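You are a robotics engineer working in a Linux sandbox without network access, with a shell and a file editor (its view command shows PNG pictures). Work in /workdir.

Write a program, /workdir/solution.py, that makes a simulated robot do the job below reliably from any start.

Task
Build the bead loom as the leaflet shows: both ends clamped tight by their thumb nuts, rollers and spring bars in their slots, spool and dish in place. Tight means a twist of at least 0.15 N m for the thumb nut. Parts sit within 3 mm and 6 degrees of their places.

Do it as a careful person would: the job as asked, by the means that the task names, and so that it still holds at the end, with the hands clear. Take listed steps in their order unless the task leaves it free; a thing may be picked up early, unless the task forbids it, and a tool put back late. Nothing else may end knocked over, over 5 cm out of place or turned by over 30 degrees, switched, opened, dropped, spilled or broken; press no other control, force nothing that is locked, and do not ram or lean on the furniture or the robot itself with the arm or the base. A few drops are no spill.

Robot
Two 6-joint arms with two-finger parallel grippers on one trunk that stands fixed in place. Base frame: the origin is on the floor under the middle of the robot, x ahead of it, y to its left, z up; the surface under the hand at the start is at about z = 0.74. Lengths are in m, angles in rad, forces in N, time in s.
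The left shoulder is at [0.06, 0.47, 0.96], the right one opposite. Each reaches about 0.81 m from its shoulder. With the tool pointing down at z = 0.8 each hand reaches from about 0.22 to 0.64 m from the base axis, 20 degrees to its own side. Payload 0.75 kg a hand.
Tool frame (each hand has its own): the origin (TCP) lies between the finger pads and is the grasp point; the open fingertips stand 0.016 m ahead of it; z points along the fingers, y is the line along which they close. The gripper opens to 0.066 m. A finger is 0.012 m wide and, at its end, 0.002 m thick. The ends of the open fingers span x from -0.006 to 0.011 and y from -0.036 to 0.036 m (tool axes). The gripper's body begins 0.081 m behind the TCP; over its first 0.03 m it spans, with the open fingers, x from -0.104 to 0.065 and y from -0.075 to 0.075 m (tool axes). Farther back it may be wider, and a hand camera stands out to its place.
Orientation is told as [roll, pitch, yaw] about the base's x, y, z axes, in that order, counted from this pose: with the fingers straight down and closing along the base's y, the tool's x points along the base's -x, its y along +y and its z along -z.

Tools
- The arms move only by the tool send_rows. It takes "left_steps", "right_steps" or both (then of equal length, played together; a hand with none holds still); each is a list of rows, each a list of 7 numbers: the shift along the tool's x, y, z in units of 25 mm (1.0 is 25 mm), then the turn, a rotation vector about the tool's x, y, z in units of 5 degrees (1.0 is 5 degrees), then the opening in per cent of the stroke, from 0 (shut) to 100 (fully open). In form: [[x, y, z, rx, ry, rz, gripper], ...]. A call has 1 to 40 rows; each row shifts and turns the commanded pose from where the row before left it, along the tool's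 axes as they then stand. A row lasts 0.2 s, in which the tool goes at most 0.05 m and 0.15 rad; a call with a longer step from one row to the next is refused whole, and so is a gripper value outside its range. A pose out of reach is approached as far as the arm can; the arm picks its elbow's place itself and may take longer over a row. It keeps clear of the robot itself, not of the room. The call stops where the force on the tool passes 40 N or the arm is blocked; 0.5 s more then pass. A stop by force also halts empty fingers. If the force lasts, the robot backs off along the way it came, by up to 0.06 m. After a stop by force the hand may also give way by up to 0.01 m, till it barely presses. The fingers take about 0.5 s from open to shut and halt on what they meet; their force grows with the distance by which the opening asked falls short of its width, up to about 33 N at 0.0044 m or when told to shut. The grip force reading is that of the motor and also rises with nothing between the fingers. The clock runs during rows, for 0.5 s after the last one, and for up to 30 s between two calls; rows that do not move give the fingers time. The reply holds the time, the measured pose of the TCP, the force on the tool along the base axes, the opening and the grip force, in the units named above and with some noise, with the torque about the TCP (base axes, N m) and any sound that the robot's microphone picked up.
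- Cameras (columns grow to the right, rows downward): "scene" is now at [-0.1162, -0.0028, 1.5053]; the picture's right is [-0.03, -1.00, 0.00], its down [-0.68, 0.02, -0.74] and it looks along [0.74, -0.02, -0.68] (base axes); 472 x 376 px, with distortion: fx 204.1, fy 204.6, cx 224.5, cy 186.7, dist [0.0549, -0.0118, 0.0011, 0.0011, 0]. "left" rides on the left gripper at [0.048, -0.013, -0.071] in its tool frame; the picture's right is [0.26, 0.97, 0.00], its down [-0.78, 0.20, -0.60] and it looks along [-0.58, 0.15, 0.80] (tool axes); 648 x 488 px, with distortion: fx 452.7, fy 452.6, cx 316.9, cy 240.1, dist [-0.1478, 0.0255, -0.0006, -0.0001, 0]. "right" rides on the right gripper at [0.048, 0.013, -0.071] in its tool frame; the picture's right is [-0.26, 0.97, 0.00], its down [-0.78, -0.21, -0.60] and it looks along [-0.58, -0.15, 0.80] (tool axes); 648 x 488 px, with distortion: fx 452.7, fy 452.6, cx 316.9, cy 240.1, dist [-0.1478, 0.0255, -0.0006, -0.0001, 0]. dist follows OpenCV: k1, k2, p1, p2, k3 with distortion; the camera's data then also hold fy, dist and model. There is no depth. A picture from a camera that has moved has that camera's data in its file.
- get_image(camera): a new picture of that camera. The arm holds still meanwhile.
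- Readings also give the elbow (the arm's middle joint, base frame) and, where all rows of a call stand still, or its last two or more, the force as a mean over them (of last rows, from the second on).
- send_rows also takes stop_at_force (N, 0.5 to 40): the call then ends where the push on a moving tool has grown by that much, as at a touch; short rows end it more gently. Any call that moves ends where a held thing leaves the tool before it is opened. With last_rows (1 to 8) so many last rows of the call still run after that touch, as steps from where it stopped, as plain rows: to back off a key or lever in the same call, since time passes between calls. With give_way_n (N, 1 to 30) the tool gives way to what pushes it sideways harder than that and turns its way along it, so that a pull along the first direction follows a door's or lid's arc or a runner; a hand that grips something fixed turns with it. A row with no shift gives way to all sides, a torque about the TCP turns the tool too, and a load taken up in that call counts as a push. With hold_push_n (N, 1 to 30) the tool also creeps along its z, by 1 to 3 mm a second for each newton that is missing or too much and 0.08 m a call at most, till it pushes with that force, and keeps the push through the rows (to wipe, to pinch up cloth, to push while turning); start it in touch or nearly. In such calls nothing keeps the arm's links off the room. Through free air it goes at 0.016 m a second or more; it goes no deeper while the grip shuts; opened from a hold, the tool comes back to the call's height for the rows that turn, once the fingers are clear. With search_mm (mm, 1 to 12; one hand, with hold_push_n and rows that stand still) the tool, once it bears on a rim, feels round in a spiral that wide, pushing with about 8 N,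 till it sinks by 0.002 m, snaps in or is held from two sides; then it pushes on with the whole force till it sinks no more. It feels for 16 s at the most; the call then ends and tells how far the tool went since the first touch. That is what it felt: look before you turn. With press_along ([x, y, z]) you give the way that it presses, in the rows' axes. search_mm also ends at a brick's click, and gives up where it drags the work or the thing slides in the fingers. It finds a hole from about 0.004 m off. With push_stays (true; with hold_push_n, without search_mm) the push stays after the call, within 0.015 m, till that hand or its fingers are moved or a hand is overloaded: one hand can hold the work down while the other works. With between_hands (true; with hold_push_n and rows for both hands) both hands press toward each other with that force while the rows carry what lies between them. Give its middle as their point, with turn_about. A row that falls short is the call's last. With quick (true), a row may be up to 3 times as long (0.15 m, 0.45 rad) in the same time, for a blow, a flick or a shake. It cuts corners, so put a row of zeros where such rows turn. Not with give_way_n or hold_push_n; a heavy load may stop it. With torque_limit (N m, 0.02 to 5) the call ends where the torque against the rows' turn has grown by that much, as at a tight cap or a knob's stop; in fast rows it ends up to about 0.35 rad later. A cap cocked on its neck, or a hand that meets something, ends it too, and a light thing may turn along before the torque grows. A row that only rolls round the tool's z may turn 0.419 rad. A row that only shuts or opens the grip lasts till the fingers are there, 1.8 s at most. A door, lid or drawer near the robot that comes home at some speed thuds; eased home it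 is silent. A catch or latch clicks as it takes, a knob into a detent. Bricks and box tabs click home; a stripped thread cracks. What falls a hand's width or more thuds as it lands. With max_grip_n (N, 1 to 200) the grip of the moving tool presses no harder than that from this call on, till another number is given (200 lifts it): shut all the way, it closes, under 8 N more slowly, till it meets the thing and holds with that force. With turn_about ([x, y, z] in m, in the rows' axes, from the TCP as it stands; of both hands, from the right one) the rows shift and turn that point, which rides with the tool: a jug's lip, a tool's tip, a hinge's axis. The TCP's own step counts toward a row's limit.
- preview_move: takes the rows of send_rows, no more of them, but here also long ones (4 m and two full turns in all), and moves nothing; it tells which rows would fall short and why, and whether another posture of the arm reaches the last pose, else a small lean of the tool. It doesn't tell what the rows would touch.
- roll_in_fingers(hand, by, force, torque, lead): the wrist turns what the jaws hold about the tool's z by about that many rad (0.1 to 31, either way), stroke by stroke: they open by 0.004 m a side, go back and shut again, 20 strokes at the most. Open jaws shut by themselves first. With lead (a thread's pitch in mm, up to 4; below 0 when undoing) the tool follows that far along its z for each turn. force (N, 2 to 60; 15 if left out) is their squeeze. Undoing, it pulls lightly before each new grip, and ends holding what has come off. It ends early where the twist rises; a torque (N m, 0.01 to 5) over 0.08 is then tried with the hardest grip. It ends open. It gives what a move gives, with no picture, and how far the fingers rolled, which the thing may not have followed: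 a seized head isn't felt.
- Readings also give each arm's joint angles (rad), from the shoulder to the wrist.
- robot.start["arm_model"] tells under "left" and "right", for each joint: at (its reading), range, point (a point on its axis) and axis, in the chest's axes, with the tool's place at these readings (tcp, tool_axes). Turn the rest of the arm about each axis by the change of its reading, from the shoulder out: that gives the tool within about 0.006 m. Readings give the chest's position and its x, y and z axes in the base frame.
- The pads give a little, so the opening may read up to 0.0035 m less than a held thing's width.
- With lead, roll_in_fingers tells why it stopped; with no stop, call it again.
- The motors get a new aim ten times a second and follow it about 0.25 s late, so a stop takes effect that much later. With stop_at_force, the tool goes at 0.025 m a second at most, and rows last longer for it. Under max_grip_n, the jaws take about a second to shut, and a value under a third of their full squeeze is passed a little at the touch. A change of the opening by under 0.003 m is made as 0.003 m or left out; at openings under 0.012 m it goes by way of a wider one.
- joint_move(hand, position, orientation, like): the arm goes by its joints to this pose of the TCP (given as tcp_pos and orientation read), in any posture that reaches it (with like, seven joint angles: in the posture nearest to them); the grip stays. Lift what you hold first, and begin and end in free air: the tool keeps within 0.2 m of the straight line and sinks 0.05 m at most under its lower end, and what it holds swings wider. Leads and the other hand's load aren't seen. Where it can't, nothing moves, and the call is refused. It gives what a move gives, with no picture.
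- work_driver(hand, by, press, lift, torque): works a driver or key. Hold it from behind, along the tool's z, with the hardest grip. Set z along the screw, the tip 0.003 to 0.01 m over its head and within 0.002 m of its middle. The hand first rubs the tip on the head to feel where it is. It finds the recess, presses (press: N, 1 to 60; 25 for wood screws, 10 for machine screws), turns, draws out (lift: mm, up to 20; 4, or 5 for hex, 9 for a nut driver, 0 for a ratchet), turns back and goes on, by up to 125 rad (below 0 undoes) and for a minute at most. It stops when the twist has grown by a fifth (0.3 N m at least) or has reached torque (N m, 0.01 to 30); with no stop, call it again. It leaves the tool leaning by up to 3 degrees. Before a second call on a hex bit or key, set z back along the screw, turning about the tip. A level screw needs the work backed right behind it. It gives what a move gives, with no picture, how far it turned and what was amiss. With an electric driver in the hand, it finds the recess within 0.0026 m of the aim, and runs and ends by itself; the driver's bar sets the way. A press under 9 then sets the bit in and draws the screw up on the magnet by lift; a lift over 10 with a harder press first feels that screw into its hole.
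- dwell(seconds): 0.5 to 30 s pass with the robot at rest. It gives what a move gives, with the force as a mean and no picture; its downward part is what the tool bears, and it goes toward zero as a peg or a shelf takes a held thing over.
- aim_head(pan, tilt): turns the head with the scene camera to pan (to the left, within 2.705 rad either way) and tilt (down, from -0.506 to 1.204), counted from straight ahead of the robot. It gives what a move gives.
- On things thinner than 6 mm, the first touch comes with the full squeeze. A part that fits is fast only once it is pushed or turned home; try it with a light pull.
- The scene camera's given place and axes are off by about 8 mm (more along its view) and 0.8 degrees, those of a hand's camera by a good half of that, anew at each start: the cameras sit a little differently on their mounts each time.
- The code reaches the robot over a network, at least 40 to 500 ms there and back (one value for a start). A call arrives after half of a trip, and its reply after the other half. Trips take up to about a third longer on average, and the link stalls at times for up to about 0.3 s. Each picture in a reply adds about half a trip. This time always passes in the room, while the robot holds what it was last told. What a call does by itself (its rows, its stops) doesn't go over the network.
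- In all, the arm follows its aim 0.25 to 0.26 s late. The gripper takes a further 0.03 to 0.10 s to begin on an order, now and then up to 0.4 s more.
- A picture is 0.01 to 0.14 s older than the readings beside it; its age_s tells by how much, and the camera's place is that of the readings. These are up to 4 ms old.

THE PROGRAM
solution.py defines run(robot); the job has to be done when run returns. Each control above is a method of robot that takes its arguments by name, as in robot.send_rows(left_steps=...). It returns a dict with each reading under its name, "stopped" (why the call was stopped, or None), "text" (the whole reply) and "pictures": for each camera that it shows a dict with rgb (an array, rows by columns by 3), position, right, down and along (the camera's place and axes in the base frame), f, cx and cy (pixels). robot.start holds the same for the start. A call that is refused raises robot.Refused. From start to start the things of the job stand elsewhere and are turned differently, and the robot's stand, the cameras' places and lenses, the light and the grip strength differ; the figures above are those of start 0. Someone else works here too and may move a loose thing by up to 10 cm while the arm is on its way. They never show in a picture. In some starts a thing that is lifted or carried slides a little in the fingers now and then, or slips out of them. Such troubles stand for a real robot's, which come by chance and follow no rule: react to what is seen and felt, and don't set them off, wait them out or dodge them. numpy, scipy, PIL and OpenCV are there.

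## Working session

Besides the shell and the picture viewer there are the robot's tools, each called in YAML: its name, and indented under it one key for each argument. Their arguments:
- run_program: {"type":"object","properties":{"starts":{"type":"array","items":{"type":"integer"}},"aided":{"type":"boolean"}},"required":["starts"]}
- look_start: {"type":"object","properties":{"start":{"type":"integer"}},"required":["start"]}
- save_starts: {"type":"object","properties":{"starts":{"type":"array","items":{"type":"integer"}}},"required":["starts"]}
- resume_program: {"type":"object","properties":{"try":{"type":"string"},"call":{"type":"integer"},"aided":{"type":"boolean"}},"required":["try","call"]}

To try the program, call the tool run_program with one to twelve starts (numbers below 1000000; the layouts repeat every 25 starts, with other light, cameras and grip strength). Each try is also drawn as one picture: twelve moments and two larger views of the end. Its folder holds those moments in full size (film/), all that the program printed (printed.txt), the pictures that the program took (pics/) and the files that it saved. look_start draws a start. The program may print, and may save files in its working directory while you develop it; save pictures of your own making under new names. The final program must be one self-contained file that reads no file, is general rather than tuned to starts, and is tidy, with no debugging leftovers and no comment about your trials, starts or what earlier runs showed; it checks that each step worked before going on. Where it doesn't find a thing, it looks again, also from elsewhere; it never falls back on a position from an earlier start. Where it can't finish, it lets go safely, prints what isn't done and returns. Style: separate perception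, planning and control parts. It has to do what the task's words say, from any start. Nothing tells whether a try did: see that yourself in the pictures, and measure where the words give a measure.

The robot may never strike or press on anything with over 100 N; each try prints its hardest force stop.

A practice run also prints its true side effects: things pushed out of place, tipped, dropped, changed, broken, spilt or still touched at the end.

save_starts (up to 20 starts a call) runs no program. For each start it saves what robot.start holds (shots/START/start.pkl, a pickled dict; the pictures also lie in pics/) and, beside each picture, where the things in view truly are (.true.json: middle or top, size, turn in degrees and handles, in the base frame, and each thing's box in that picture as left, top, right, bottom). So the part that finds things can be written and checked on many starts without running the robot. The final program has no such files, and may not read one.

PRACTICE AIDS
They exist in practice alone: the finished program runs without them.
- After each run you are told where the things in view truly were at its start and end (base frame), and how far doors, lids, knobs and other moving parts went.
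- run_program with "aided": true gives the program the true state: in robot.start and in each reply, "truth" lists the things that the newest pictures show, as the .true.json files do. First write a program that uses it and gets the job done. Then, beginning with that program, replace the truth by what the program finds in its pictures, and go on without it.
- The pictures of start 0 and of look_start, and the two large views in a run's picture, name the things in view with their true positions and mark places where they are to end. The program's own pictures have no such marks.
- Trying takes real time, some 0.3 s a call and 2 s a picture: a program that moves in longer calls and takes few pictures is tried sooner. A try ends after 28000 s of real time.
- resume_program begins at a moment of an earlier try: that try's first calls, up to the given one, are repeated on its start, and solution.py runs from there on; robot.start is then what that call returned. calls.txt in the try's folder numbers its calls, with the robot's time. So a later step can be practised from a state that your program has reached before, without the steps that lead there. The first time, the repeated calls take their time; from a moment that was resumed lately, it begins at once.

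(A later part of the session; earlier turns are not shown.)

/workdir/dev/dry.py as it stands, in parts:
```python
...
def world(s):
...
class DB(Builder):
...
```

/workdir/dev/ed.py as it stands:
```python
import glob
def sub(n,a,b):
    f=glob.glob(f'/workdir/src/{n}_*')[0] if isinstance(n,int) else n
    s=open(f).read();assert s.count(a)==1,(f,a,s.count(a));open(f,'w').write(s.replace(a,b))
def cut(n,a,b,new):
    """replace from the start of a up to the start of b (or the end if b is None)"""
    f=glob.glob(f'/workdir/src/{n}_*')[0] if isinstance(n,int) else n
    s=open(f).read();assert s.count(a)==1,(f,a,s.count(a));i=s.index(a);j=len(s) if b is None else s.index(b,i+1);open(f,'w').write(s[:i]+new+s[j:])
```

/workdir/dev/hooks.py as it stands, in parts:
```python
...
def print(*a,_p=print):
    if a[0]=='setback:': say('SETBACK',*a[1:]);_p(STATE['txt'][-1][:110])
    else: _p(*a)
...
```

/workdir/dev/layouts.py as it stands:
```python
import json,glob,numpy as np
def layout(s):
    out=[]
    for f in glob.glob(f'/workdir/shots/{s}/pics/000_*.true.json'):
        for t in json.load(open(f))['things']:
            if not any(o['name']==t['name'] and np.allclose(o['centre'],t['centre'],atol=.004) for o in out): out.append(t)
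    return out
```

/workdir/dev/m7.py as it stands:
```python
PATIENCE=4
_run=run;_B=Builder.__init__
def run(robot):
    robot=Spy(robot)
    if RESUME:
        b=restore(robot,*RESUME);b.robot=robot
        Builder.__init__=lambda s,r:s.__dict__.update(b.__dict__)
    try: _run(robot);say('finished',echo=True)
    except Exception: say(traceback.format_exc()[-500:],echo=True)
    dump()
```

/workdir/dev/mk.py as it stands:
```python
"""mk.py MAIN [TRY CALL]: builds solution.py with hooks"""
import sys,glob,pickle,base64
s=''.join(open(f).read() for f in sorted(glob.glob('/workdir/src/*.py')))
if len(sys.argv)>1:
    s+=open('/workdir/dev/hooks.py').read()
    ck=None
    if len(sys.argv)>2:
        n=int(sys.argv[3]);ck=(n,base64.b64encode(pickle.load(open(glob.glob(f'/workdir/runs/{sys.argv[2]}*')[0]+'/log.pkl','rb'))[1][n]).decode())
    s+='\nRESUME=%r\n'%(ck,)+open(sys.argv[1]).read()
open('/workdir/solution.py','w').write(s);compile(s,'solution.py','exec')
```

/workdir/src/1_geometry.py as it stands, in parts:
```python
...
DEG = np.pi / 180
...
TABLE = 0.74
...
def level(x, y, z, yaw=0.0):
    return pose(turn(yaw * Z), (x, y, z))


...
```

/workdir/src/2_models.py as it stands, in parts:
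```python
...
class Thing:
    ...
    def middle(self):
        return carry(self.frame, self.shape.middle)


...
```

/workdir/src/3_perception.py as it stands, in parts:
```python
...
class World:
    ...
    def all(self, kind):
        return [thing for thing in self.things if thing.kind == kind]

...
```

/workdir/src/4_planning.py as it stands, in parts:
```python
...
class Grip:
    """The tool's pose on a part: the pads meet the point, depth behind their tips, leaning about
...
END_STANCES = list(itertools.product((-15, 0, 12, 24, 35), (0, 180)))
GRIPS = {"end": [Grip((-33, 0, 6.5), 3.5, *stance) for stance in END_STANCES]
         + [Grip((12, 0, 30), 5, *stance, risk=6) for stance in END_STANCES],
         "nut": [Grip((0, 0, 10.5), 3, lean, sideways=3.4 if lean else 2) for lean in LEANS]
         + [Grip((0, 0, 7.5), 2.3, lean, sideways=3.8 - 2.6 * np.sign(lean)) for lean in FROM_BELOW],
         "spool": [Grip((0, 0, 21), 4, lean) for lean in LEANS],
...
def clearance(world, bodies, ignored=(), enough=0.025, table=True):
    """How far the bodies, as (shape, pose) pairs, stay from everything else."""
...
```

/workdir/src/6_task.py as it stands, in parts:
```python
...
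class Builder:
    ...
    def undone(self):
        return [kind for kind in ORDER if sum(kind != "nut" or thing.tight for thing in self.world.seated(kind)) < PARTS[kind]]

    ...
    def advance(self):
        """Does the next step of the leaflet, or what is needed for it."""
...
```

View /workdir/runs/046_start231/film.png

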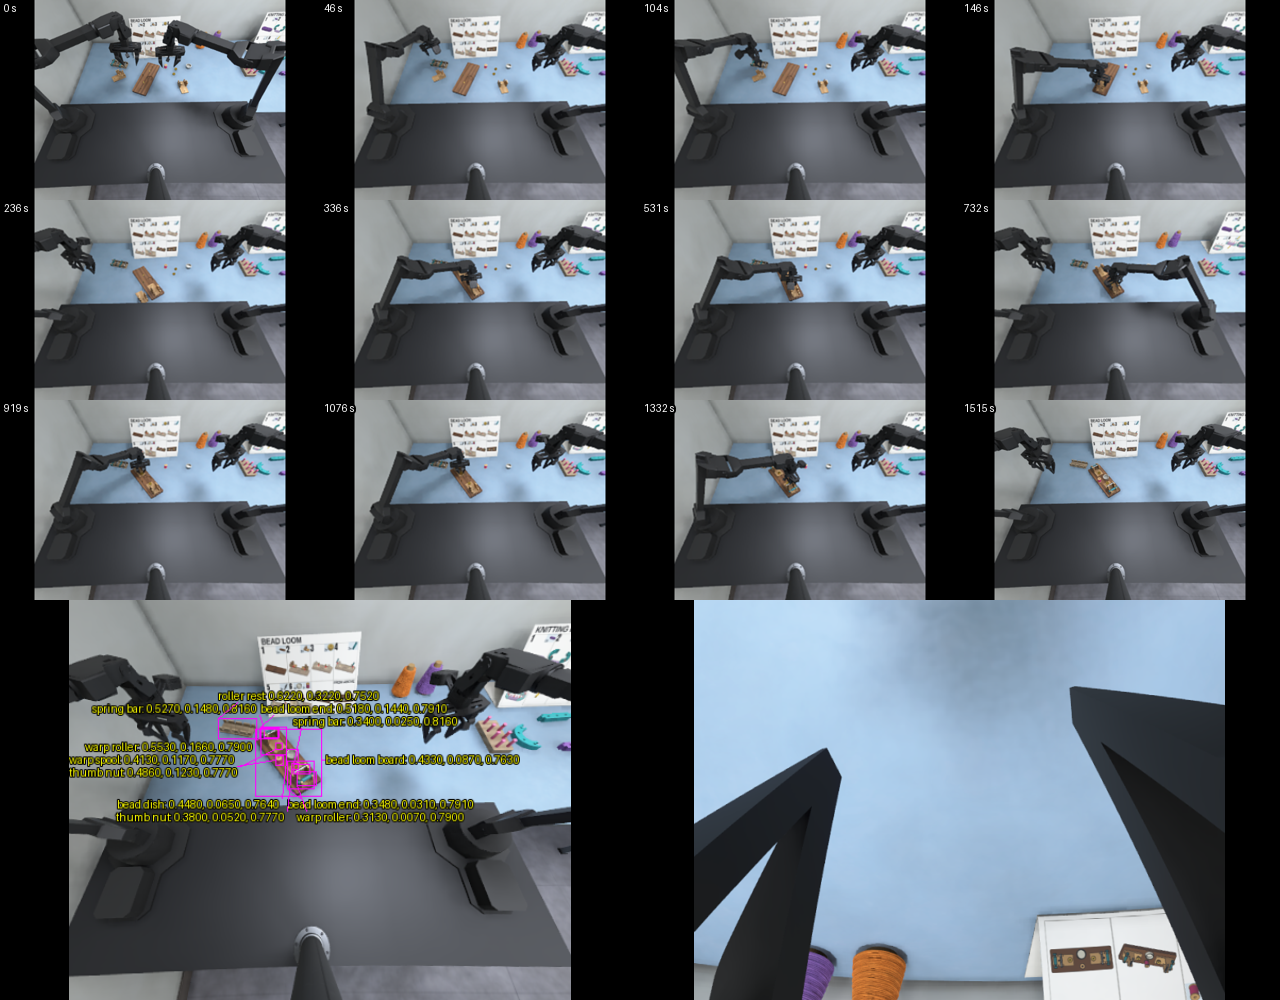

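```bash
cd /workdir; cmp solution.py final_046.py && python dev/mk.py dev/m7.py
```

```text
(no output)
```

run_program:
  starts: [236,237,238,239,240,241,242,243,244,245,246,247]

```text
start 236: the program ran to its end; ended at 1075 s after 557 calls; force stops 0; side effects: none; picture: runs/047_start236/film.png
truly, at the start (base frame, m): bead loom board middle [0.437, -0.05, 0.763], turned -166.0 degrees; bead loom end middle [0.346, 0.211, 0.771], turned -125.0 degrees; warp roller middle [0.579, 0.314, 0.756], turned -78.0 degrees; spring bar middle [0.587, 0.277, 0.755], turned -78.0 degrees; bead loom end middle [0.291, -0.264, 0.771], turned 15.0 degrees; warp roller middle [0.594, 0.24, 0.756], turned -78.0 degrees; spring bar middle [0.602, 0.203, 0.755], turned -78.0 degrees; bead dish middle [0.686, -0.343, 0.751], turned 30.0 degrees; warp spool middle [0.656, -0.216, 0.757], turned -167.0 degrees; thumb nut middle [0.46, -0.233, 0.747], turned 82.0 degrees; thumb nut middle [0.618, -0.348, 0.747], turned 55.0 degrees; roller rest middle [0.591, 0.258, 0.752], turned -78.0 degrees
truly, at the end (base frame, m): bead loom board middle [0.384, 0.053, 0.763], turned -143.0 degrees; bead loom end middle [0.465, 0.115, 0.791], turned 38.0 degrees; warp roller middle [0.27, -0.035, 0.79], turned -143.0 degrees; spring bar middle [0.295, -0.015, 0.816], turned -143.0 degrees; bead loom end middle [0.303, -0.009, 0.791], turned -143.0 degrees; warp roller middle [0.499, 0.141, 0.79], turned -142.0 degrees; spring bar middle [0.473, 0.121, 0.816], turned -143.0 degrees; bead dish middle [0.368, 0.074, 0.764], turned 108.0 degrees; warp spool middle [0.406, 0.025, 0.777], turned -129.0 degrees; thumb nut middle [0.333, 0.014, 0.777], turned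 76.0 degrees; thumb nut middle [0.435, 0.092, 0.777], turned 86.0 degrees; roller rest middle [0.591, 0.257, 0.752], turned -78.0 degrees
117 178s SETBACK the end isn't where it was
557 1075s finished

start 237: the program ran to its end; ended at 1532 s after 608 calls; force stops 0; side effects: none; picture: runs/047_start237/film.png
truly, at the start (base frame, m): bead loom board middle [0.518, 0.057, 0.763], turned -10.0 degrees; bead loom end middle [0.369, 0.263, 0.771], turned 29.0 degrees; warp roller middle [0.587, 0.358, 0.756], turned -115.0 degrees; spring bar middle [0.57, 0.324, 0.755], turned -115.0 degrees; bead loom end middle [0.431, -0.241, 0.771], turned -99.0 degrees; warp roller middle [0.554, 0.289, 0.756], turned -115.0 degrees; spring bar middle [0.538, 0.255, 0.755], turned -115.0 degrees; bead dish middle [0.562, -0.182, 0.751], turned -4.0 degrees; warp spool middle [0.609, -0.246, 0.757], turned -71.0 degrees; thumb nut middle [0.642, -0.115, 0.747], turned 11.0 degrees; thumb nut middle [0.544, -0.324, 0.747], turned 83.0 degrees; roller rest middle [0.562, 0.306, 0.752], turned -115.0 degrees
truly, at the end (base frame, m): bead loom board middle [0.44, 0.062, 0.763], turned 37.0 degrees; bead loom end middle [0.359, 0.0, 0.791], turned -142.0 degrees; warp roller middle [0.555, 0.149, 0.79], turned -143.0 degrees; spring bar middle [0.529, 0.129, 0.816], turned -143.0 degrees; bead loom end middle [0.521, 0.124, 0.791], turned 37.0 degrees; warp roller middle [0.326, -0.026, 0.79], turned -142.0 degrees; spring bar middle [0.352, -0.006, 0.816], turned -142.0 degrees; bead dish middle [0.457, 0.042, 0.764], turned 33.0 degrees; warp spool middle [0.418, 0.091, 0.777], turned -43.0 degrees; thumb nut middle [0.491, 0.101, 0.777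], turned -9.0 degrees; thumb nut middle [0.39, 0.023, 0.777], turned 70.0 degrees; roller rest middle [0.56, 0.309, 0.752], turned -115.0 degrees
608 1532s finished

start 238: the program ran to its end; ended at 1187 s after 554 calls; force stops 0; side effects: none; picture: runs/047_start238/film.png
truly, at the start (base frame, m): bead loom board middle [0.355, 0.073, 0.763], turned -51.0 degrees; bead loom end middle [0.512, 0.321, 0.771], turned 89.0 degrees; warp roller middle [0.615, 0.309, 0.756], turned -92.0 degrees; spring bar middle [0.613, 0.271, 0.755], turned -92.0 degrees; bead loom end middle [0.336, -0.295, 0.771], turned -59.0 degrees; warp roller middle [0.612, 0.233, 0.756], turned -92.0 degrees; spring bar middle [0.61, 0.195, 0.755], turned -92.0 degrees; bead dish middle [0.696, -0.276, 0.751], turned -152.0 degrees; warp spool middle [0.544, -0.145, 0.757], turned -119.0 degrees; thumb nut middle [0.566, -0.224, 0.747], turned -94.0 degrees; thumb nut middle [0.46, -0.355, 0.747], turned -19.0 degrees
truly, at the end (base frame, m): bead loom board middle [0.342, 0.118, 0.763], turned -80.0 degrees; bead loom end middle [0.324, 0.218, 0.791], turned 100.0 degrees; warp roller middle [0.317, 0.259, 0.79], turned -80.0 degrees; spring bar middle [0.322, 0.228, 0.816], turned -79.0 degrees; bead loom end middle [0.36, 0.017, 0.791], turned -80.0 degrees; warp roller middle [0.368, -0.025, 0.79], turned -80.0 degrees; spring bar middle [0.362, 0.007, 0.816], turned -81.0 degrees; bead dish middle [0.316, 0.113, 0.764], turned -116.0 degrees; warp spool middle [0.377, 0.124, 0.777], turned -99.0 degrees; thumb nut middle [0.353, 0.055, 0.777], turned -67.0 degrees; thumb nut middle [0.331, 0.181, 0.777], turned 93.0 degrees; roller rest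 middle [0.608, 0.253, 0.752], turned -92.0 degrees
554 1187s finished

start 239: the program ran to its end; ended at 983 s after 536 calls; force stops 0; side effects: none; picture: runs/047_start239/film.png
truly, at the start (base frame, m): bead loom board middle [0.433, -0.026, 0.763], turned 16.0 degrees; bead loom end middle [0.329, 0.218, 0.771], turned 167.0 degrees; warp roller middle [0.538, 0.282, 0.756], turned -69.0 degrees; spring bar middle [0.551, 0.247, 0.755], turned -69.0 degrees; bead loom end middle [0.336, -0.225, 0.771], turned -114.0 degrees; warp roller middle [0.565, 0.211, 0.756], turned -69.0 degrees; spring bar middle [0.578, 0.176, 0.755], turned -69.0 degrees; bead dish middle [0.601, -0.3, 0.751], turned 117.0 degrees; warp spool middle [0.656, -0.19, 0.757], turned 106.0 degrees; thumb nut middle [0.554, -0.179, 0.747], turned -95.0 degrees; thumb nut middle [0.434, -0.316, 0.747], turned -160.0 degrees; roller rest middle [0.558, 0.229, 0.752], turned -69.0 degrees
truly, at the end (base frame, m): bead loom board middle [0.343, 0.081, 0.763], turned 66.0 degrees; bead loom end middle [0.384, 0.175, 0.791], turned 66.0 degrees; warp roller middle [0.402, 0.212, 0.79], turned -114.0 degrees; spring bar middle [0.389, 0.183, 0.816], turned -114.0 degrees; bead loom end middle [0.301, -0.012, 0.791], turned -114.0 degrees; warp roller middle [0.285, -0.051, 0.79], turned -114.0 degrees; spring bar middle [0.297, -0.021, 0.816], turned -114.0 degrees; bead dish middle [0.367, 0.071, 0.764], turned -166.0 degrees; warp spool middle [0.31, 0.096, 0.777], turned 123.0 degrees; thumb nut middle [0.369, 0.14, 0.777], turned -89.0 degrees; thumb nut middle [0.317, 0.023, 0.777], turned -127.0 degrees; roller rest middle [0.559, 0.224, 0.752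], turned -70.0 degrees
536 982s finished

start 240: the program ran to its end; ended at 1178 s after 581 calls; force stops 0; side effects: none; picture: runs/047_start240/film.png
truly, at the start (base frame, m): bead loom board middle [0.35, 0.072, 0.763], turned -105.0 degrees; bead loom end middle [0.522, 0.362, 0.771], turned 27.0 degrees; warp roller middle [0.616, 0.264, 0.756], turned -103.0 degrees; spring bar middle [0.608, 0.227, 0.755], turned -103.0 degrees; bead loom end middle [0.466, -0.277, 0.771], turned -81.0 degrees; warp roller middle [0.599, 0.19, 0.756], turned -103.0 degrees; spring bar middle [0.591, 0.153, 0.755], turned -103.0 degrees; bead dish middle [0.699, -0.227, 0.751], turned -143.0 degrees; warp spool middle [0.537, -0.162, 0.757], turned 25.0 degrees; thumb nut middle [0.482, -0.128, 0.747], turned -81.0 degrees; thumb nut middle [0.561, -0.319, 0.747], turned 39.0 degrees; roller rest middle [0.603, 0.208, 0.752], turned -103.0 degrees
truly, at the end (base frame, m): bead loom board middle [0.379, 0.072, 0.763], turned -131.0 degrees; bead loom end middle [0.446, 0.149, 0.791], turned 48.0 degrees; warp roller middle [0.475, 0.179, 0.79], turned -132.0 degrees; spring bar middle [0.453, 0.156, 0.816], turned -131.0 degrees; bead loom end middle [0.311, -0.005, 0.791], turned -132.0 degrees; warp roller middle [0.284, -0.036, 0.79], turned -132.0 degrees; spring bar middle [0.305, -0.013, 0.816], turned -132.0 degrees; bead dish middle [0.36, 0.09, 0.764], turned -144.0 degrees; warp spool middle [0.406, 0.048, 0.777], turned 44.0 degrees; thumb nut middle [0.336, 0.024, 0.777], turned -123.0 degrees; thumb nut middle [0.421, 0.12, 0.777], turned 136.0 degrees; roller rest middle [0.599, 0.211, 0.752], turned -103.0 degrees
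581 1178s finished

start 241: the program ran to its end; ended at 974 s after 507 calls; force stops 0; side effects: none; picture: runs/047_start241/film.png
truly, at the start (base frame, m): bead loom board middle [0.412, 0.02, 0.763], turned 26.0 degrees; bead loom end middle [0.35, 0.323, 0.771], turned -131.0 degrees; warp roller middle [0.543, 0.359, 0.756], turned -86.0 degrees; spring bar middle [0.546, 0.321, 0.755], turned -86.0 degrees; bead loom end middle [0.328, -0.332, 0.771], turned 42.0 degrees; warp roller middle [0.548, 0.283, 0.756], turned -86.0 degrees; spring bar middle [0.551, 0.246, 0.755], turned -86.0 degrees; bead dish middle [0.666, -0.268, 0.751], turned 90.0 degrees; warp spool middle [0.649, -0.107, 0.757], turned -45.0 degrees; thumb nut middle [0.448, -0.185, 0.747], turned -84.0 degrees; thumb nut middle [0.607, -0.26, 0.747], turned 132.0 degrees; loom peg middle [0.469, -0.788, 0.776], turned -90.0 degrees; loom peg middle [0.469, -0.832, 0.776], turned -90.0 degrees; loom peg middle [0.513, -0.788, 0.776], turned -90.0 degrees; loom peg middle [0.513, -0.832, 0.776], turned -90.0 degrees; loom peg middle [0.557, -0.788, 0.776], turned -90.0 degrees
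truly, at the end (base frame, m): bead loom board middle [0.37, 0.057, 0.763], turned 39.0 degrees; bead loom end middle [0.29, -0.008, 0.791], turned -141.0 degrees; warp roller middle [0.481, 0.148, 0.79], turned -140.0 degrees; spring bar middle [0.456, 0.128, 0.816], turned -141.0 degrees; bead loom end middle [0.448, 0.121, 0.791], turned 40.0 degrees; warp roller middle [0.258, -0.034, 0.79], turned -141.0 degrees; spring bar middle [0.283, -0.015, 0.816], turned -141.0 degrees; bead dish middle [0.386, 0.037, 0.764], turned 139.0 degrees; warp spool middle [0.347, 0.085, 0.777], turned 5.0 degrees; thumb nut middle [0.32, 0.016, 0.777], turned -95.0 degrees; thumb nut middle [0.419, 0.097, 0.777], turned 114.0 degrees; roller rest middle [0.544, 0.303, 0.752], turned -85.0 degrees
507 974s finished

start 242: the program ran to its end; ended at 1371 s after 618 calls; force stops 0; side effects: none; picture: runs/047_start242/film.png
truly, at the start (base frame, m): bead loom board middle [0.48, 0.07, 0.763], turned -2.0 degrees; bead loom end middle [0.32, 0.225, 0.771], turned 39.0 degrees; warp roller middle [0.551, 0.305, 0.756], turned -65.0 degrees; spring bar middle [0.566, 0.271, 0.755], turned -65.0 degrees; bead loom end middle [0.458, -0.12, 0.771], turned 176.0 degrees; warp roller middle [0.582, 0.236, 0.756], turned -65.0 degrees; spring bar middle [0.598, 0.202, 0.755], turned -65.0 degrees; bead dish middle [0.626, -0.334, 0.751], turned -149.0 degrees; warp spool middle [0.502, -0.211, 0.757], turned 1.0 degrees; thumb nut middle [0.566, -0.169, 0.747], turned -97.0 degrees; thumb nut middle [0.452, -0.252, 0.747], turned 134.0 degrees; roller rest middle [0.575, 0.253, 0.752], turned -65.0 degrees
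truly, at the end (base frame, m): bead loom board middle [0.348, 0.126, 0.763], turned -70.0 degrees; bead loom end middle [0.313, 0.222, 0.791], turned 110.0 degrees; warp roller middle [0.299, 0.261, 0.79], turned -70.0 degrees; spring bar middle [0.31, 0.231, 0.816], turned -70.0 degrees; bead loom end middle [0.383, 0.03, 0.791], turned -71.0 degrees; warp roller middle [0.397, -0.01, 0.79], turned -71.0 degrees; spring bar middle [0.386, 0.021, 0.816], turned 109.0 degrees; bead dish middle [0.324, 0.118, 0.764], turned -100.0 degrees; warp spool middle [0.382, 0.139, 0.777], turned -80.0 degrees; thumb nut middle [0.37, 0.066, 0.777], turned -108.0 degrees; thumb nut middle [0.326, 0.186, 0.777], turned 17.0 degrees; roller rest middle [0.57, 0.256, 0.752], turned -65.0 degrees
618 1371s finished

start 243: the program ran to its end; ended at 537 s after 289 calls; force stops 0; side effects: none; picture: runs/047_start243/film.png
truly, at the start (base frame, m): bead loom board middle [0.412, 0.126, 0.763], turned -172.0 degrees; bead loom end middle [0.257, 0.354, 0.771], turned 46.0 degrees; warp roller middle [0.616, 0.412, 0.756], turned -118.0 degrees; spring bar middle [0.598, 0.378, 0.755], turned -118.0 degrees; bead loom end middle [0.355, -0.123, 0.771], turned 76.0 degrees; warp roller middle [0.58, 0.345, 0.756], turned -118.0 degrees; spring bar middle [0.561, 0.311, 0.755], turned -118.0 degrees; bead dish middle [0.715, -0.249, 0.751], turned 120.0 degrees; warp spool middle [0.64, -0.083, 0.757], turned 68.0 degrees; thumb nut middle [0.509, -0.099, 0.747], turned -177.0 degrees; thumb nut middle [0.656, -0.144, 0.747], turned -144.0 degrees; loom peg middle [0.469, -0.738, 0.776], turned -90.0 degrees; loom peg middle [0.469, -0.782, 0.776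], turned -90.0 degrees; loom peg middle [0.513, -0.738, 0.776], turned -90.0 degrees; loom peg middle [0.513, -0.782, 0.776], turned -90.0 degrees; loom peg middle [0.557, -0.738, 0.776], turned -90.0 degrees
truly, at the end (base frame, m): bead loom board middle [0.404, 0.079, 0.763], turned -148.0 degrees; bead loom end middle [0.208, 0.229, 0.771], turned 93.0 degrees; warp roller middle [0.616, 0.412, 0.756], turned -118.0 degrees; spring bar middle [0.598, 0.378, 0.755], turned -118.0 degrees; bead loom end middle [0.318, 0.025, 0.792], turned -147.0 degrees; warp roller middle [0.58, 0.345, 0.756], turned -118.0 degrees; spring bar middle [0.561, 0.311, 0.755], turned -118.0 degrees; bead dish middle [0.715, -0.249, 0.751], turned 120.0 degrees; warp spool middle [0.64, -0.083, 0.757], turned 68.0 degrees; thumb nut middle [0.509, -0.099, 0.747], turned -177.0 degrees; thumb nut middle [0.656, -0.144, 0.747], turned -144.0 degrees; roller rest middle [0.588, 0.361, 0.752], turned -118.0 degrees; loom peg middle [0.469, -0.738, 0.776], turned -90.0 degrees
71 136s SETBACK no room to grip the end
77 146s SETBACK no room to grip the end
95 170s SETBACK the left arm was stopped: stopped in row 7 (left hand): the held thing left the tool; the comm
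208 386s SETBACK the left arm was stopped: stopped in row 5 (left hand): the held thing left the tool; the com
271 520s SETBACK the end or its place is out of reach
275 524s SETBACK the end or its place is out of reach
279 527s SETBACK the end or its place is out of reach
283 530s SETBACK the end or its place is out of reach
not done: end, nut, roller, bar, spool, dish
289 537s finished

start 244: the program ran to its end; ended at 1314 s after 625 calls; force stops 0; side effects: none; picture: runs/047_start244/film.png
truly, at the start (base frame, m): bead loom board middle [0.378, 0.013, 0.763], turned 150.0 degrees; bead loom end middle [0.448, 0.284, 0.771], turned -131.0 degrees; warp roller middle [0.57, 0.305, 0.756], turned -91.0 degrees; spring bar middle [0.57, 0.267, 0.755], turned -91.0 degrees; bead loom end middle [0.387, -0.189, 0.771], turned 24.0 degrees; warp roller middle [0.57, 0.229, 0.756], turned -91.0 degrees; spring bar middle [0.569, 0.191, 0.755], turned -91.0 degrees; bead dish middle [0.718, -0.244, 0.751], turned -100.0 degrees; warp spool middle [0.605, -0.042, 0.757], turned -128.0 degrees; thumb nut middle [0.585, -0.097, 0.747], turned 4.0 degrees; thumb nut middle [0.604, -0.253, 0.747], turned 79.0 degrees; loom peg middle [0.469, -0.788, 0.776], turned -90.0 degrees; loom peg middle [0.469, -0.832, 0.776], turned -90.0 degrees; loom peg middle [0.513, -0.788, 0.776], turned -90.0 degrees; loom peg middle [0.513, -0.832, 0.776], turned -90.0 degrees; roller rest middle [0.57, 0.247, 0.752], turned -91.0 degrees
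truly, at the end (base frame, m): bead loom board middle [0.325, 0.11, 0.763], turned 97.0 degrees; bead loom end middle [0.313, 0.211, 0.791], turned 97.0 degrees; warp roller middle [0.309, 0.253, 0.79], turned -83.0 degrees; spring bar middle [0.313, 0.221, 0.816], turned -83.0 degrees; bead loom end middle [0.338, 0.008, 0.791], turned -84.0 degrees; warp roller middle [0.342, -0.034, 0.79], turned -84.0 degrees; spring bar middle [0.338, -0.001, 0.816], turned -84.0 degrees; bead dish middle [0.351, 0.113, 0.764], turned -83.0 degrees; warp spool middle [0.29, 0.106, 0.777], turned -91.0 degrees; thumb nut middle [0.318, 0.173, 0.777], turned 16.0 degrees; thumb nut middle [0.333, 0.046, 0.777], turned 82.0 degrees; roller rest middle [0.567, 0.25, 0.752], turned -90.0 degrees
563 1220s SETBACK no room to grip the spool
625 1314s finished

start 245: the program ran to its end; ended at 1224 s after 628 calls; force stops 0; side effects: none; picture: runs/047_start245/film.png
truly, at the start (base frame, m): bead loom board middle [0.466, 0.044, 0.763], turned 24.0 degrees; bead loom end middle [0.446, 0.386, 0.771], turned -112.0 degrees; warp roller middle [0.583, 0.389, 0.756], turned -90.0 degrees; spring bar middle [0.584, 0.351, 0.755], turned -90.0 degrees; bead loom end middle [0.345, -0.261, 0.771], turned 102.0 degrees; warp roller middle [0.584, 0.313, 0.756], turned -90.0 degrees; spring bar middle [0.584, 0.275, 0.755], turned -90.0 degrees; bead dish middle [0.707, -0.211, 0.751], turned -12.0 degrees; warp spool middle [0.577, -0.235, 0.757], turned -86.0 degrees; thumb nut middle [0.518, -0.216, 0.747], turned -81.0 degrees; thumb nut middle [0.445, -0.149, 0.747], turned 58.0 degrees; roller rest middle [0.584, 0.332, 0.752], turned -90.0 degrees
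truly, at the end (base frame, m): bead loom board middle [0.422, 0.056, 0.763], turned 38.0 degrees; bead loom end middle [0.341, -0.006, 0.791], turned -143.0 degrees; warp roller middle [0.537, 0.143, 0.79], turned -142.0 degrees; spring bar middle [0.512, 0.124, 0.816], turned -142.0 degrees; bead loom end middle [0.503, 0.118, 0.791], turned 38.0 degrees; warp roller middle [0.308, -0.032, 0.79], turned -143.0 degrees; spring bar middle [0.334, -0.013, 0.816], turned -143.0 degrees; bead dish middle [0.438, 0.036, 0.764], turned 56.0 degrees; warp spool middle [0.4, 0.085, 0.777], turned -48.0 degrees; thumb nut middle [0.372, 0.017, 0.777], turned -107.0 degrees; thumb nut middle [0.473, 0.095, 0.777], turned 167.0 degrees; roller rest middle [0.583, 0.335, 0.752], turned -88.0 degrees
628 1224s finished

start 246: the program ran to its end; ended at 1556 s after 719 calls; force stops 0; side effects: none; picture: runs/047_start246/film.png
truly, at the start (base frame, m): bead loom board middle [0.462, 0.04, 0.763], turned 173.0 degrees; bead loom end middle [0.42, 0.304, 0.771], turned 126.0 degrees; warp roller middle [0.618, 0.321, 0.756], turned -90.0 degrees; spring bar middle [0.617, 0.283, 0.755], turned -90.0 degrees; bead loom end middle [0.431, -0.187, 0.771], turned 41.0 degrees; warp roller middle [0.617, 0.245, 0.756], turned -90.0 degrees; spring bar middle [0.617, 0.207, 0.755], turned -90.0 degrees; bead dish middle [0.577, -0.094, 0.751], turned -104.0 degrees; warp spool middle [0.645, -0.132, 0.757], turned -134.0 degrees; thumb nut middle [0.588, -0.193, 0.747], turned -45.0 degrees; thumb nut middle [0.522, -0.322, 0.747], turned -172.0 degrees
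truly, at the end (base frame, m): bead loom board middle [0.386, 0.048, 0.763], turned -138.0 degrees; bead loom end middle [0.31, -0.02, 0.791], turned -138.0 degrees; warp roller middle [0.493, 0.144, 0.79], turned -138.0 degrees; spring bar middle [0.469, 0.122, 0.816], turned -138.0 degrees; bead loom end middle [0.461, 0.116, 0.791], turned 42.0 degrees; warp roller middle [0.279, -0.048, 0.79], turned -138.0 degrees; spring bar middle [0.303, -0.027, 0.816], turned -138.0 degrees; bead dish middle [0.369, 0.068, 0.764], turned -52.0 degrees; warp spool middle [0.41, 0.021, 0.777], turned -92.0 degrees; thumb nut middle [0.338, 0.005, 0.777], turned -55.0 degrees; thumb nut middle [0.433, 0.091, 0.777], turned 24.0 degrees; roller rest middle [0.614, 0.265, 0.752], turned -90.0 degrees
421 1090s SETBACK the left arm was stopped: stopped in row 37 (left hand): the held thing left the tool; the c
440 1132s SETBACK the left arm was stopped: stopped in row 37 (left hand): the held thing left the tool; the c
483 1204s SETBACK the fingers slid off the nut
502 1246s SETBACK the left arm was stopped: stopped in row 37 (left hand): the held thing left the tool; the c
719 1556s finished

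start 247: the program ran to its end; ended at 1411 s after 762 calls; force stops 0; side effects: none; picture: runs/047_start247/film.png
truly, at the start (base frame, m): bead loom board middle [0.448, 0.053, 0.763], turned 10.0 degrees; bead loom end middle [0.401, 0.258, 0.771], turned 172.0 degrees; warp roller middle [0.615, 0.368, 0.756], turned -88.0 degrees; spring bar middle [0.617, 0.33, 0.755], turned -88.0 degrees; bead loom end middle [0.416, -0.224, 0.771], turned 49.0 degrees; warp roller middle [0.618, 0.292, 0.756], turned -88.0 degrees; spring bar middle [0.619, 0.254, 0.755], turned -88.0 degrees; bead dish middle [0.654, -0.372, 0.751], turned -47.0 degrees; warp spool middle [0.579, -0.069, 0.757], turned -18.0 degrees; thumb nut middle [0.575, -0.301, 0.747], turned 11.0 degrees; thumb nut middle [0.585, -0.223, 0.747], turned -140.0 degrees; roller rest middle [0.617, 0.311, 0.752], turned -88.0 degrees
truly, at the end (base frame, m): bead loom board middle [0.41, 0.043, 0.763], turned 33.0 degrees; bead loom end middle [0.324, -0.012, 0.791], turned -146.0 degrees; warp roller middle [0.29, -0.036, 0.79], turned -146.0 degrees; spring bar middle [0.316, -0.018, 0.816], turned -146.0 degrees; bead loom end middle [0.495, 0.1, 0.791], turned 33.0 degrees; warp roller middle [0.531, 0.122, 0.79], turned -147.0 degrees; spring bar middle [0.504, 0.105, 0.816], turned -147.0 degrees; bead dish middle [0.424, 0.022, 0.764], turned 7.0 degrees; warp spool middle [0.39, 0.074, 0.777], turned 4.0 degrees; thumb nut middle [0.356, 0.008, 0.777], turned -14.0 degrees; thumb nut middle [0.463, 0.079, 0.777], turned 169.0 degrees; roller rest middle [0.617, 0.311, 0.752], turned -88.0 degrees
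175 247s SETBACK no room to grip the nut
244 452s SETBACK the loom isn't seen round the fingers
485 1041s SETBACK the left arm was stopped: stopped in row 31 (left hand): the held thing left the tool; the c
762 1410s finished
```

```bash
cd /workdir; grep -c CONTACT runs/047_*/log.txt; grep -h CONTACT runs/047_*/log.txt | head; grep -v "  go \|  fit \|  cal\|  grip" runs/047_start243/log.txt | cut -c1-150 | head -90; cat dev/dry_top.py
```

```text
runs/047_start236/log.txt:0
runs/047_start237/log.txt:0
runs/047_start238/log.txt:0
runs/047_start239/log.txt:0
runs/047_start240/log.txt:0
runs/047_start241/log.txt:0
runs/047_start242/log.txt:0
runs/047_start243/log.txt:0
runs/047_start244/log.txt:0
runs/047_start245/log.txt:0
runs/047_start246/log.txt:0
runs/047_start247/log.txt:0
1 1s joint_move {'hand': 'right'} stopped: None 
3 6s joint_move {'hand': 'left'} stopped: None 
44 85s CHECKPOINT
44 85s SEARCH 
55 102s CHECKPOINT
55 102s SEARCH 
69 130s CHECKPOINT
69 130s CARRY_OUT left end[261.4 354.5 739.9]->end[315.8 111.2 759.6] cost 2.5 lean -15
69 130s TAKE left end[261.4 354.5 739.9] 
71 136s SETBACK no room to grip the end
71 136s RECOVER
75 140s joint_move {'hand': 'left'} stopped: None 
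75 140s CHECKPOINT
75 140s CARRY_OUT left end[260.8 353.9 740.1]->end[315.8 111.2 759.6] cost 2.8 lean -24
75 140s TAKE left end[260.8 353.9 740.1] 
77 146s SETBACK no room to grip the end
77 146s RECOVER
81 149s joint_move {'hand': 'left'} stopped: None 
81 149s CHECKPOINT
81 149s CARRY_OUT left end[262.3 354.5 739.6]->end[315.8 111.2 759.6] cost 2.3 lean -15
81 149s TAKE left end[262.3 354.5 739.6] 
86 157s   unmoved end True
93 165s LIFT left end[261.4 353.5 740.1]
94 166s BRING left end[315.8 111.2 759.6]
95 170s send_rows {} stopped: stopped in row 7 (left hand): the held thing left the tool; the commanded pose is now the measured one ["left joints all
95 170s SETBACK the left arm was stopped: stopped in row 7 (left hand): the held thing left the tool; the commanded pose is now the measured one
95 170s RECOVER
99 173s joint_move {'hand': 'left'} stopped: None 
99 173s CHECKPOINT
99 173s SEARCH 
113 249s CHECKPOINT
113 249s CARRY_OUT right end[ 358.5 -122.9  740.2]->end[265. -45. 740.] cost 4.0 lean 0
113 249s TAKE right end[ 358.5 -122.9  740.2] 
121 289s   unmoved end True
126 294s LIFT right end[ 360.2 -121.8  740.4]
127 296s BRING right end[265. -45. 740.]
131 302s INSERT right end[265. -45. 740.] 
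135 306s RELEASE right end[266.2 -42.4 739.7]
138 309s CHECKPOINT
138 309s CARRY_OUT left end[265. -45. 740.]->end[315.5 112.5 761.2] cost 1.4 lean 0
138 309s TAKE left end[265. -45. 740.] 
146 323s   unmoved end True
154 331s LIFT left end[266.5 -43.6 741.4]
155 332s BRING left end[315.5 112.5 761.2]
160 337s INSERT left end[314.7 112.1 760. ] 
165 342s RELEASE left end[314.9 111.3 761.1]
168 346s CONFIRM left end[314.7 112.1 760. ]
170 348s CHECKPOINT
170 348s SLIDE_BOARD left end[314.5 111.9 760.6]  
170 348s TAKE left end[314.5 111.9 760.6] 
190 365s RELEASE left end[306.6  53.  760. ]
195 371s CONFIRM left end[306.9  53.8 760.6]
197 373s CHECKPOINT
197 373s CARRY_OUT left end[196.2 215.2 768.4]->end[400. 360. 740.] cost 0.7 lean 0
197 373s TAKE left end[196.2 215.2 768.4] 
202 379s   unmoved end True
206 383s LIFT left end[195.9 215.5 769.7]
207 384s BRING left end[400. 360. 740.]
208 386s send_rows {} stopped: stopped in row 5 (left hand): the held thing left the tool; the commanded pose is now the measured one ["left joints al
208 386s SETBACK the left arm was stopped: stopped in row 5 (left hand): the held thing left the tool; the commanded pose is now the measured one
208 386s RECOVER
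212 390s joint_move {'hand': 'left'} stopped: None 
212 390s CHECKPOINT
212 390s SEARCH 
224 442s CHECKPOINT
224 442s SLIDE_BOARD left end[307.6  52.  760.3]  
224 442s TAKE left end[307.6  52.  760.3] 
239 486s RELEASE left end[313.1  37.5 760. ]
244 491s CONFIRM left end[312.9  39.2 760.6]
246 492s CHECKPOINT
246 492s SLIDE_BOARD right end[312.8  38.4 760.2]  
246 492s TAKE right end[312.8  38.4 760.2] 
264 514s RELEASE right end[321.3  24.7 760. ]
269 519s CONFIRM right end[321.3  26.4 759.7]
271 520s CHECKPOINT
271 520s SETBACK the end or its place is out of reach
271 520s RECOVER
275 524s joint_move {'hand': 'right'} stopped: None 
275 524s CHECKPOINT
275 524s SETBACK the end or its place is out of reach
275 524s RECOVER
279 527s joint_move {'hand': 'right'} stopped: None 
279 527s CHECKPOINT
279 527s SETBACK the end or its place is out of reach
279 527s RECOVER
283 530s joint_move {'hand': 'right'} stopped: None 
283 530s CHECKPOINT
283 530s SETBACK the end or its place is out of reach
283 530s RECOVER
287 533s joint_move {'hand': 'right'} stopped: None 
from dry import *
rng=np.random.default_rng(int(sys.argv[1]));T0=time.time()
while time.time()-T0<float(sys.argv[2]):
    s=int(rng.integers(25));W=world(s);e=W.all('end')[rng.integers(2)];k=int(rng.choice([1,1,1,2,3,4,5]))
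    for _ in range(100):
        lie=spin(rng.uniform(0,6.3)*Z)@END_TILTS[k];p=e.middle[:2]+(W.board.middle[:2]-e.middle[:2])*rng.uniform(0,.7)+rng.normal(0,.03,2)
        f=shift(*(p-carry(lie,e.shape.middle)[:2]),TABLE-carry(lie,e.shape.hull)[:,2].min())@lie
        if clearance(W,[(e.shape,f)],[e],table=False)>0.002: break
    e.frame=f;e.height=f[2,3];b=DB(W);t0=time.time()
    try:
        for i in range(9):
            if 'end' not in b.undone(): break
            b.advance()
        else: b.out.append('!!! loop')
    except Setback as x: b.out.append('!!! %s'%x)
    print(s,'tilt',k,p,'%.0fs'%(time.time()-t0),' '.join(b.out),flush=True)
```

View /workdir/runs/047_start243/film.png

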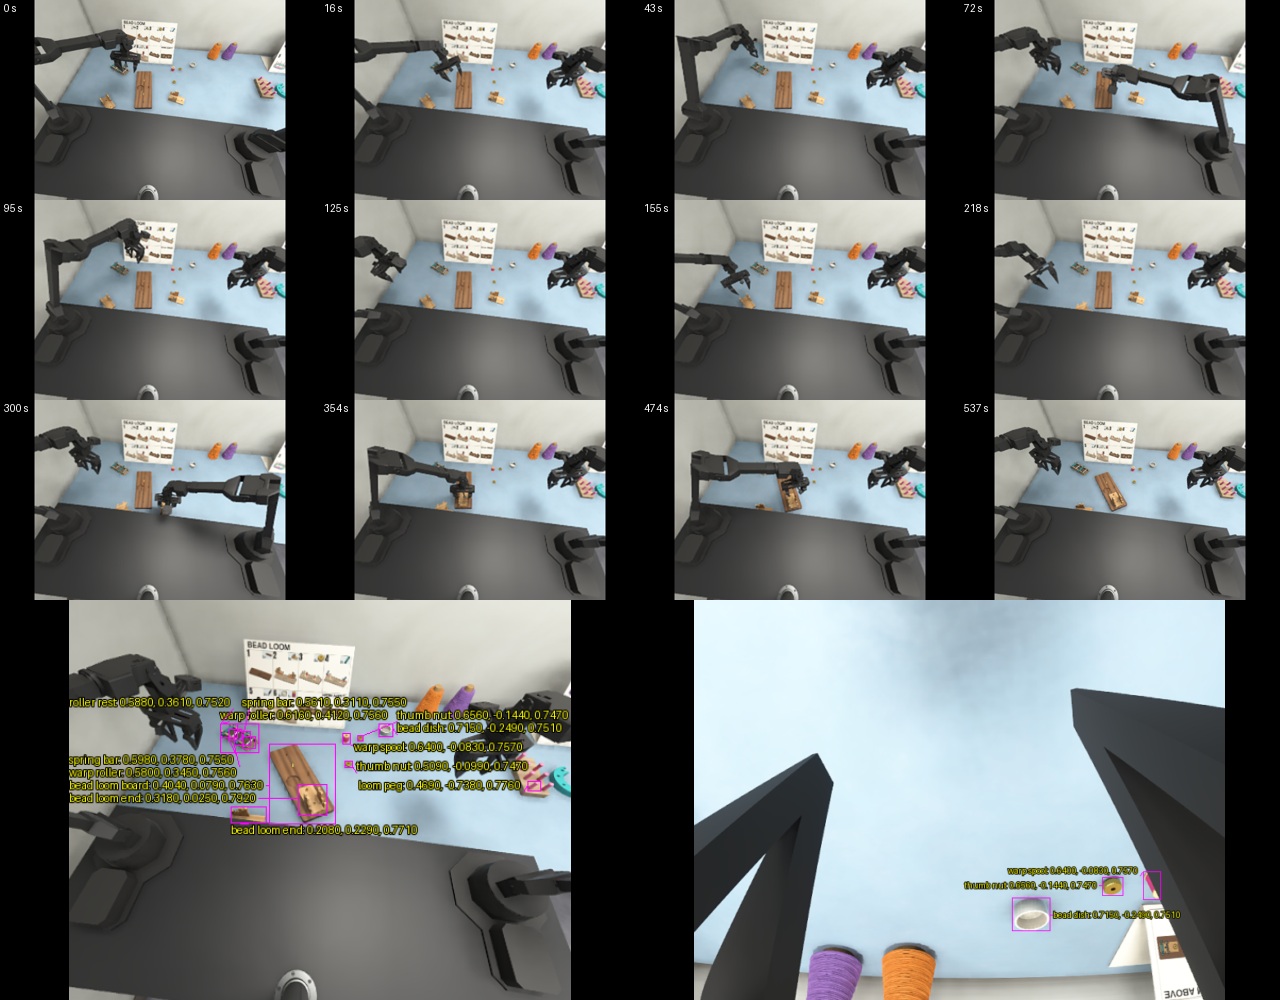

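```bash
cd /workdir; cp -r src src_bak_046; cd dev; cat > e_tmp.py <<'E'
from ed import *
sub(4,'''         + [Grip((12, 0, 30), 5, *stance, risk=6) for stance in END_STANCES],
''','''         + [Grip((12, 0, 30), 5, *stance, risk=6) for stance in END_STANCES]
         + [Grip((26.7, wall, 30), 4, lean, yaw, cost=4, risk=20) for wall in (-25, 25) for lean in (0, 25) for yaw in (-90, 90)],
''')
E
python e_tmp.py; cat dry.py; cat > dry_near.py <<'E'
from dry import *
rng=np.random.default_rng(int(sys.argv[1]));T0=time.time();first=True
while time.time()-T0<float(sys.argv[2]):
    s=18 if first else int(rng.integers(25));W=world(s);e=W.all('end')[0 if first else rng.integers(2)]
    for _ in range(100):
        yaw=93*DEG if first else rng.uniform(0,6.3);p=np.array([.208,.229]) if first else np.array([rng.uniform(.205,.25),np.sign(e.middle[1])*rng.uniform(.1,.35)])
        f=level(*p,TABLE,yaw)
        if first or clearance(W,[(e.shape,f)],[e],table=False)>-0.001: break
    first=False;e.frame=f;b=DB(W);t0=time.time()
    try:
        for i in range(9):
            if 'end' not in b.undone(): break
            b.advance()
        else: b.out.append('!!! loop')
    except Setback as x: b.out.append('!!! %s'%x)
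    print(s,p,'%.0f'%(yaw/DEG),'%.0fs'%(time.time()-t0),' '.join(b.out),flush=True)
E
(timeout 100 python dry_near.py 1 60 > /tmp/n1.txt &) ; timeout 100 python dry_near.py 2 60 > /tmp/n2.txt; sleep 3; cut -c1-200 /tmp/n1.txt /tmp/n2.txt
```

```text
from lib import *
from layouts import layout
NM={'bead loom board':'board','bead loom end':'end','thumb nut':'nut','warp spool':'spool','bead dish':'dish'}
class FA:
    def __init__(s,h):
        s.hand=h;s.calibration=Calibration(h,np.eye(4));s.held=None;s.width=.066;s.kinematics=Kinematics(h)
        s.joints=s.calibration.joints(pose(TOOL_DOWN,[.3,.4 if h=='left' else -.4,.98]))
def world(s):
    L=layout(s);W=World()
    for t in L:
        if t['name'] in NM: W.add(NM[t['name']],level(*t['centre'][:2],TABLE,t['yaw']*DEG))
    R=[t for t in L if t['name']=='warp roller'];B=[t for t in L if t['name']=='spring bar'];yaw=R[0]['yaw']*DEG
    d=np.array([np.cos(yaw),np.sin(yaw)]);c=np.mean([t['centre'][:2] for t in R],0)
    sg=np.sign((np.mean([t['centre'][:2] for t in B],0)-c)@d) or 1;c=c+sg*.019*d
    rack=W.add('rack',level(*c,TABLE,yaw))
    for x,k in zip(RACK_SLOTS,['roller','bar']*2): W.add(k,rack.frame@level(sg*x*MM,0,.016 if k=='roller' else .015,np.pi/2))
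    W.clutter.distances=np.where(np.abs(W.clutter.points[...,1]-.08)<.2,.7,.9)-W.clutter.points[...,0]
    return W
class DB(Builder):
    def __init__(s,W): s.world=W;s.arms=[FA(h) for h in HANDS];s.out=[]
    def carry_out(s,m):
        c,f=plan_stance(s.world,m.arm,m.thing,m.seat.frame,m.grip.local);lean=np.degrees(np.arcsin(m.grip.local[0,2]))
        s.out.append('%s%s%s%.1f/%d'%(m.arm.hand[0].upper(),m.thing.kind[:2]+'*'*bool(m.grip.risk),'' if m.seat.host else '>(%.2f %.2f)'%tuple(f[:2,3]),m.cost,round(lean)))
        s.world.put(m.thing,m.seat)
    def slide_board(s,arm,e,grip,goal):
        W=s.world;b=W.board.frame;W.move(W.board,goal);o=offset(b,W.board.frame)
        s.out.append('[%s %.2f %.2f d%.2f %d]'%(arm.hand[0],*W.board.frame[:2,3],np.linalg.norm(o[:2]),o[5]/DEG))
    def tighten(s,nut): s.out.append('T'+plan_tightening(s.arms,nut)[0].hand[0]);nut.twists=[1]*12
    def search(s,kind):
        s.out.append('?'+kind);raise Setback('missing')
if __name__=='__main__':
  for s in map(int,sys.argv[1:]) if sys.argv[1:] else range(25):
    b=DB(world(s));t0=time.time()
    try:
        for i in range(24):
            if not b.undone(): break
            b.advance()
    except Setback as e: b.out.append('!!! %s'%e)
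    print(s,'%.0fs'%(time.time()-t0),' '.join(b.out),flush=True)
18 [0.21 0.23] 93 11s Ren*>(0.27 -0.04)4.0/0 Len1.4/0 [l 0.40 0.10 d0.03 15] Len*>(0.29 0.23)8.0/0 Len1.5/0
11 [ 0.23 -0.18] 272 5s Len*>(0.28 0.04)4.1/0 Ren1.4/0 [r 0.39 0.05 d0.11 22] Ren*>(0.27 0.12)8.9/0 Len1.5/0
11 [ 0.23 -0.13] 109 6s Len*>(0.28 0.04)4.1/0 Ren1.4/0 [r 0.39 0.07 d0.13 15] Ren*>(0.29 0.18)9.7/0 Len1.5/0
9 [0.23 0.35] 101 8s Ren*>(0.28 -0.03)4.1/0 Len1.4/0 [l 0.40 0.09 d0.03 52] Len*>(0.34 0.32)8.2/0 Len1.5/0
18 [ 0.23 -0.17] 262 1s Len2.8/-24 [l 0.40 0.10 d0.03 15] Ren*>(0.25 -0.12)9.3/0 Len2.0/12
18 [0.24 0.25] 225 3s Len1.4/0 [l 0.40 0.10 d0.03 15] Len*>(0.28 0.20)4.7/-35 Len1.5/0
19 [ 0.24 -0.27] 53 4s Len1.4/0 [l 0.33 0.12 d0.11 -52] Ren*>(0.28 -0.14)4.7/0 Ren2.0/-12
18 [ 0.24 -0.15] 69 2s Len2.8/-24 [l 0.40 0.10 d0.03 15] Len*>(0.31 0.24)4.4/-24 Len1.5/0
11 [0.24 0.32] 309 2s Ren1.5/0 [r 0.39 0.04 d0.10 22] Len*>(0.31 0.18)4.0/0 Len1.5/0
7 [0.24 0.17] 260 15s Len2.8/24 Len*>(0.39 0.24)7.9/0 [l 0.40 0.07 d0.04 52] Len1.4/0
11 [0.24 0.34] 231 0s Ren1.5/0 [r 0.39 0.04 d0.10 22] Len1.8/0
22 [0.25 0.21] 174 2s Len1.4/0 [l 0.40 0.07 d0.05 22] Ren*>(0.27 0.11)6.4/12 Len2.0/-12
14 [ 0.24 -0.27] 298 3s Len2.8/-12 [r 0.34 0.08 d0.14 52] Ren*>(0.27 0.21)6.9/-35 Len1.4/0
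18 [0.21 0.23] 93 11s Ren*>(0.27 -0.04)4.0/0 Len1.4/0 [l 0.40 0.10 d0.03 15] Len*>(0.29 0.23)8.0/0 Len1.5/0
20 [0.24 0.12] 108 4s Ren2.0/-12 [r 0.42 0.07 d0.05 22] Ren*>(0.27 0.13)5.5/35 Len1.5/0
8 [ 0.23 -0.24] 99 2s Len1.4/0 Ren*>(0.29 -0.22)8.5/0 Ren2.0/-12
6 [0.25 0.27] 229 1s Len1.4/0 [l 0.41 0.09 d0.05 52] Ren*>(0.27 0.16)6.9/35 Len1.5/0
9 [0.24 0.21] 214 1s Len1.4/0 [l 0.40 0.09 d0.03 52] Ren*>(0.27 0.20)5.7/-35 Len1.5/0
12 [ 0.24 -0.22] 222 2s Len1.5/0 [l 0.38 0.06 d0.14 52] Ren>(0.27 0.13)7.8/15 Len1.4/0
2 [ 0.25 -0.31] 165 2s Len1.7/0 [l 0.39 0.05 d0.06 59] Ren*>(0.28 0.13)5.2/24 Len1.5/0
11 [0.23 0.13] 65 2s Ren1.5/0 [r 0.39 0.04 d0.10 22] Len*>(0.31 0.18)5.0/-35 Len1.5/0
2 [0.24 0.24] 82 9s Ren*>(0.28 -0.03)4.1/0 Len1.5/0 [l 0.39 0.05 d0.06 59] Len*>(0.31 0.24)8.0/0 Len1.5/0
2 [0.25 0.3 ] 107 3s Len2.2/15 [l 0.39 0.05 d0.06 59] Ren*>(0.28 0.13)4.8/24 Len1.5/0
2 [0.25 0.34] 103 7s Ren*>(0.28 -0.03)4.1/0 Len1.5/0 [l 0.39 0.05 d0.06 59] Len*>(0.28 0.16)5.3/15 Len1.5/0
7 [0.23 0.29] 75 3s Len2.8/24 [l 0.40 0.07 d0.04 52] Len*>(0.28 0.18)8.0/0 Len1.4/0
17 [0.24 0.3 ] 326 11s Len*>(0.39 0.23)4.1/0 Len1.5/0 [l 0.34 0.15 d0.15 -60] Ren*>(0.28 -0.03)4.1/0 Len1.4/0
6 [0.23 0.2 ] 92 8s Ren*>(0.27 -0.04)4.1/0 Len1.4/0 [l 0.41 0.06 d0.04 59] Len*>(0.31 0.28)8.0/0 Len1.5/0
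```

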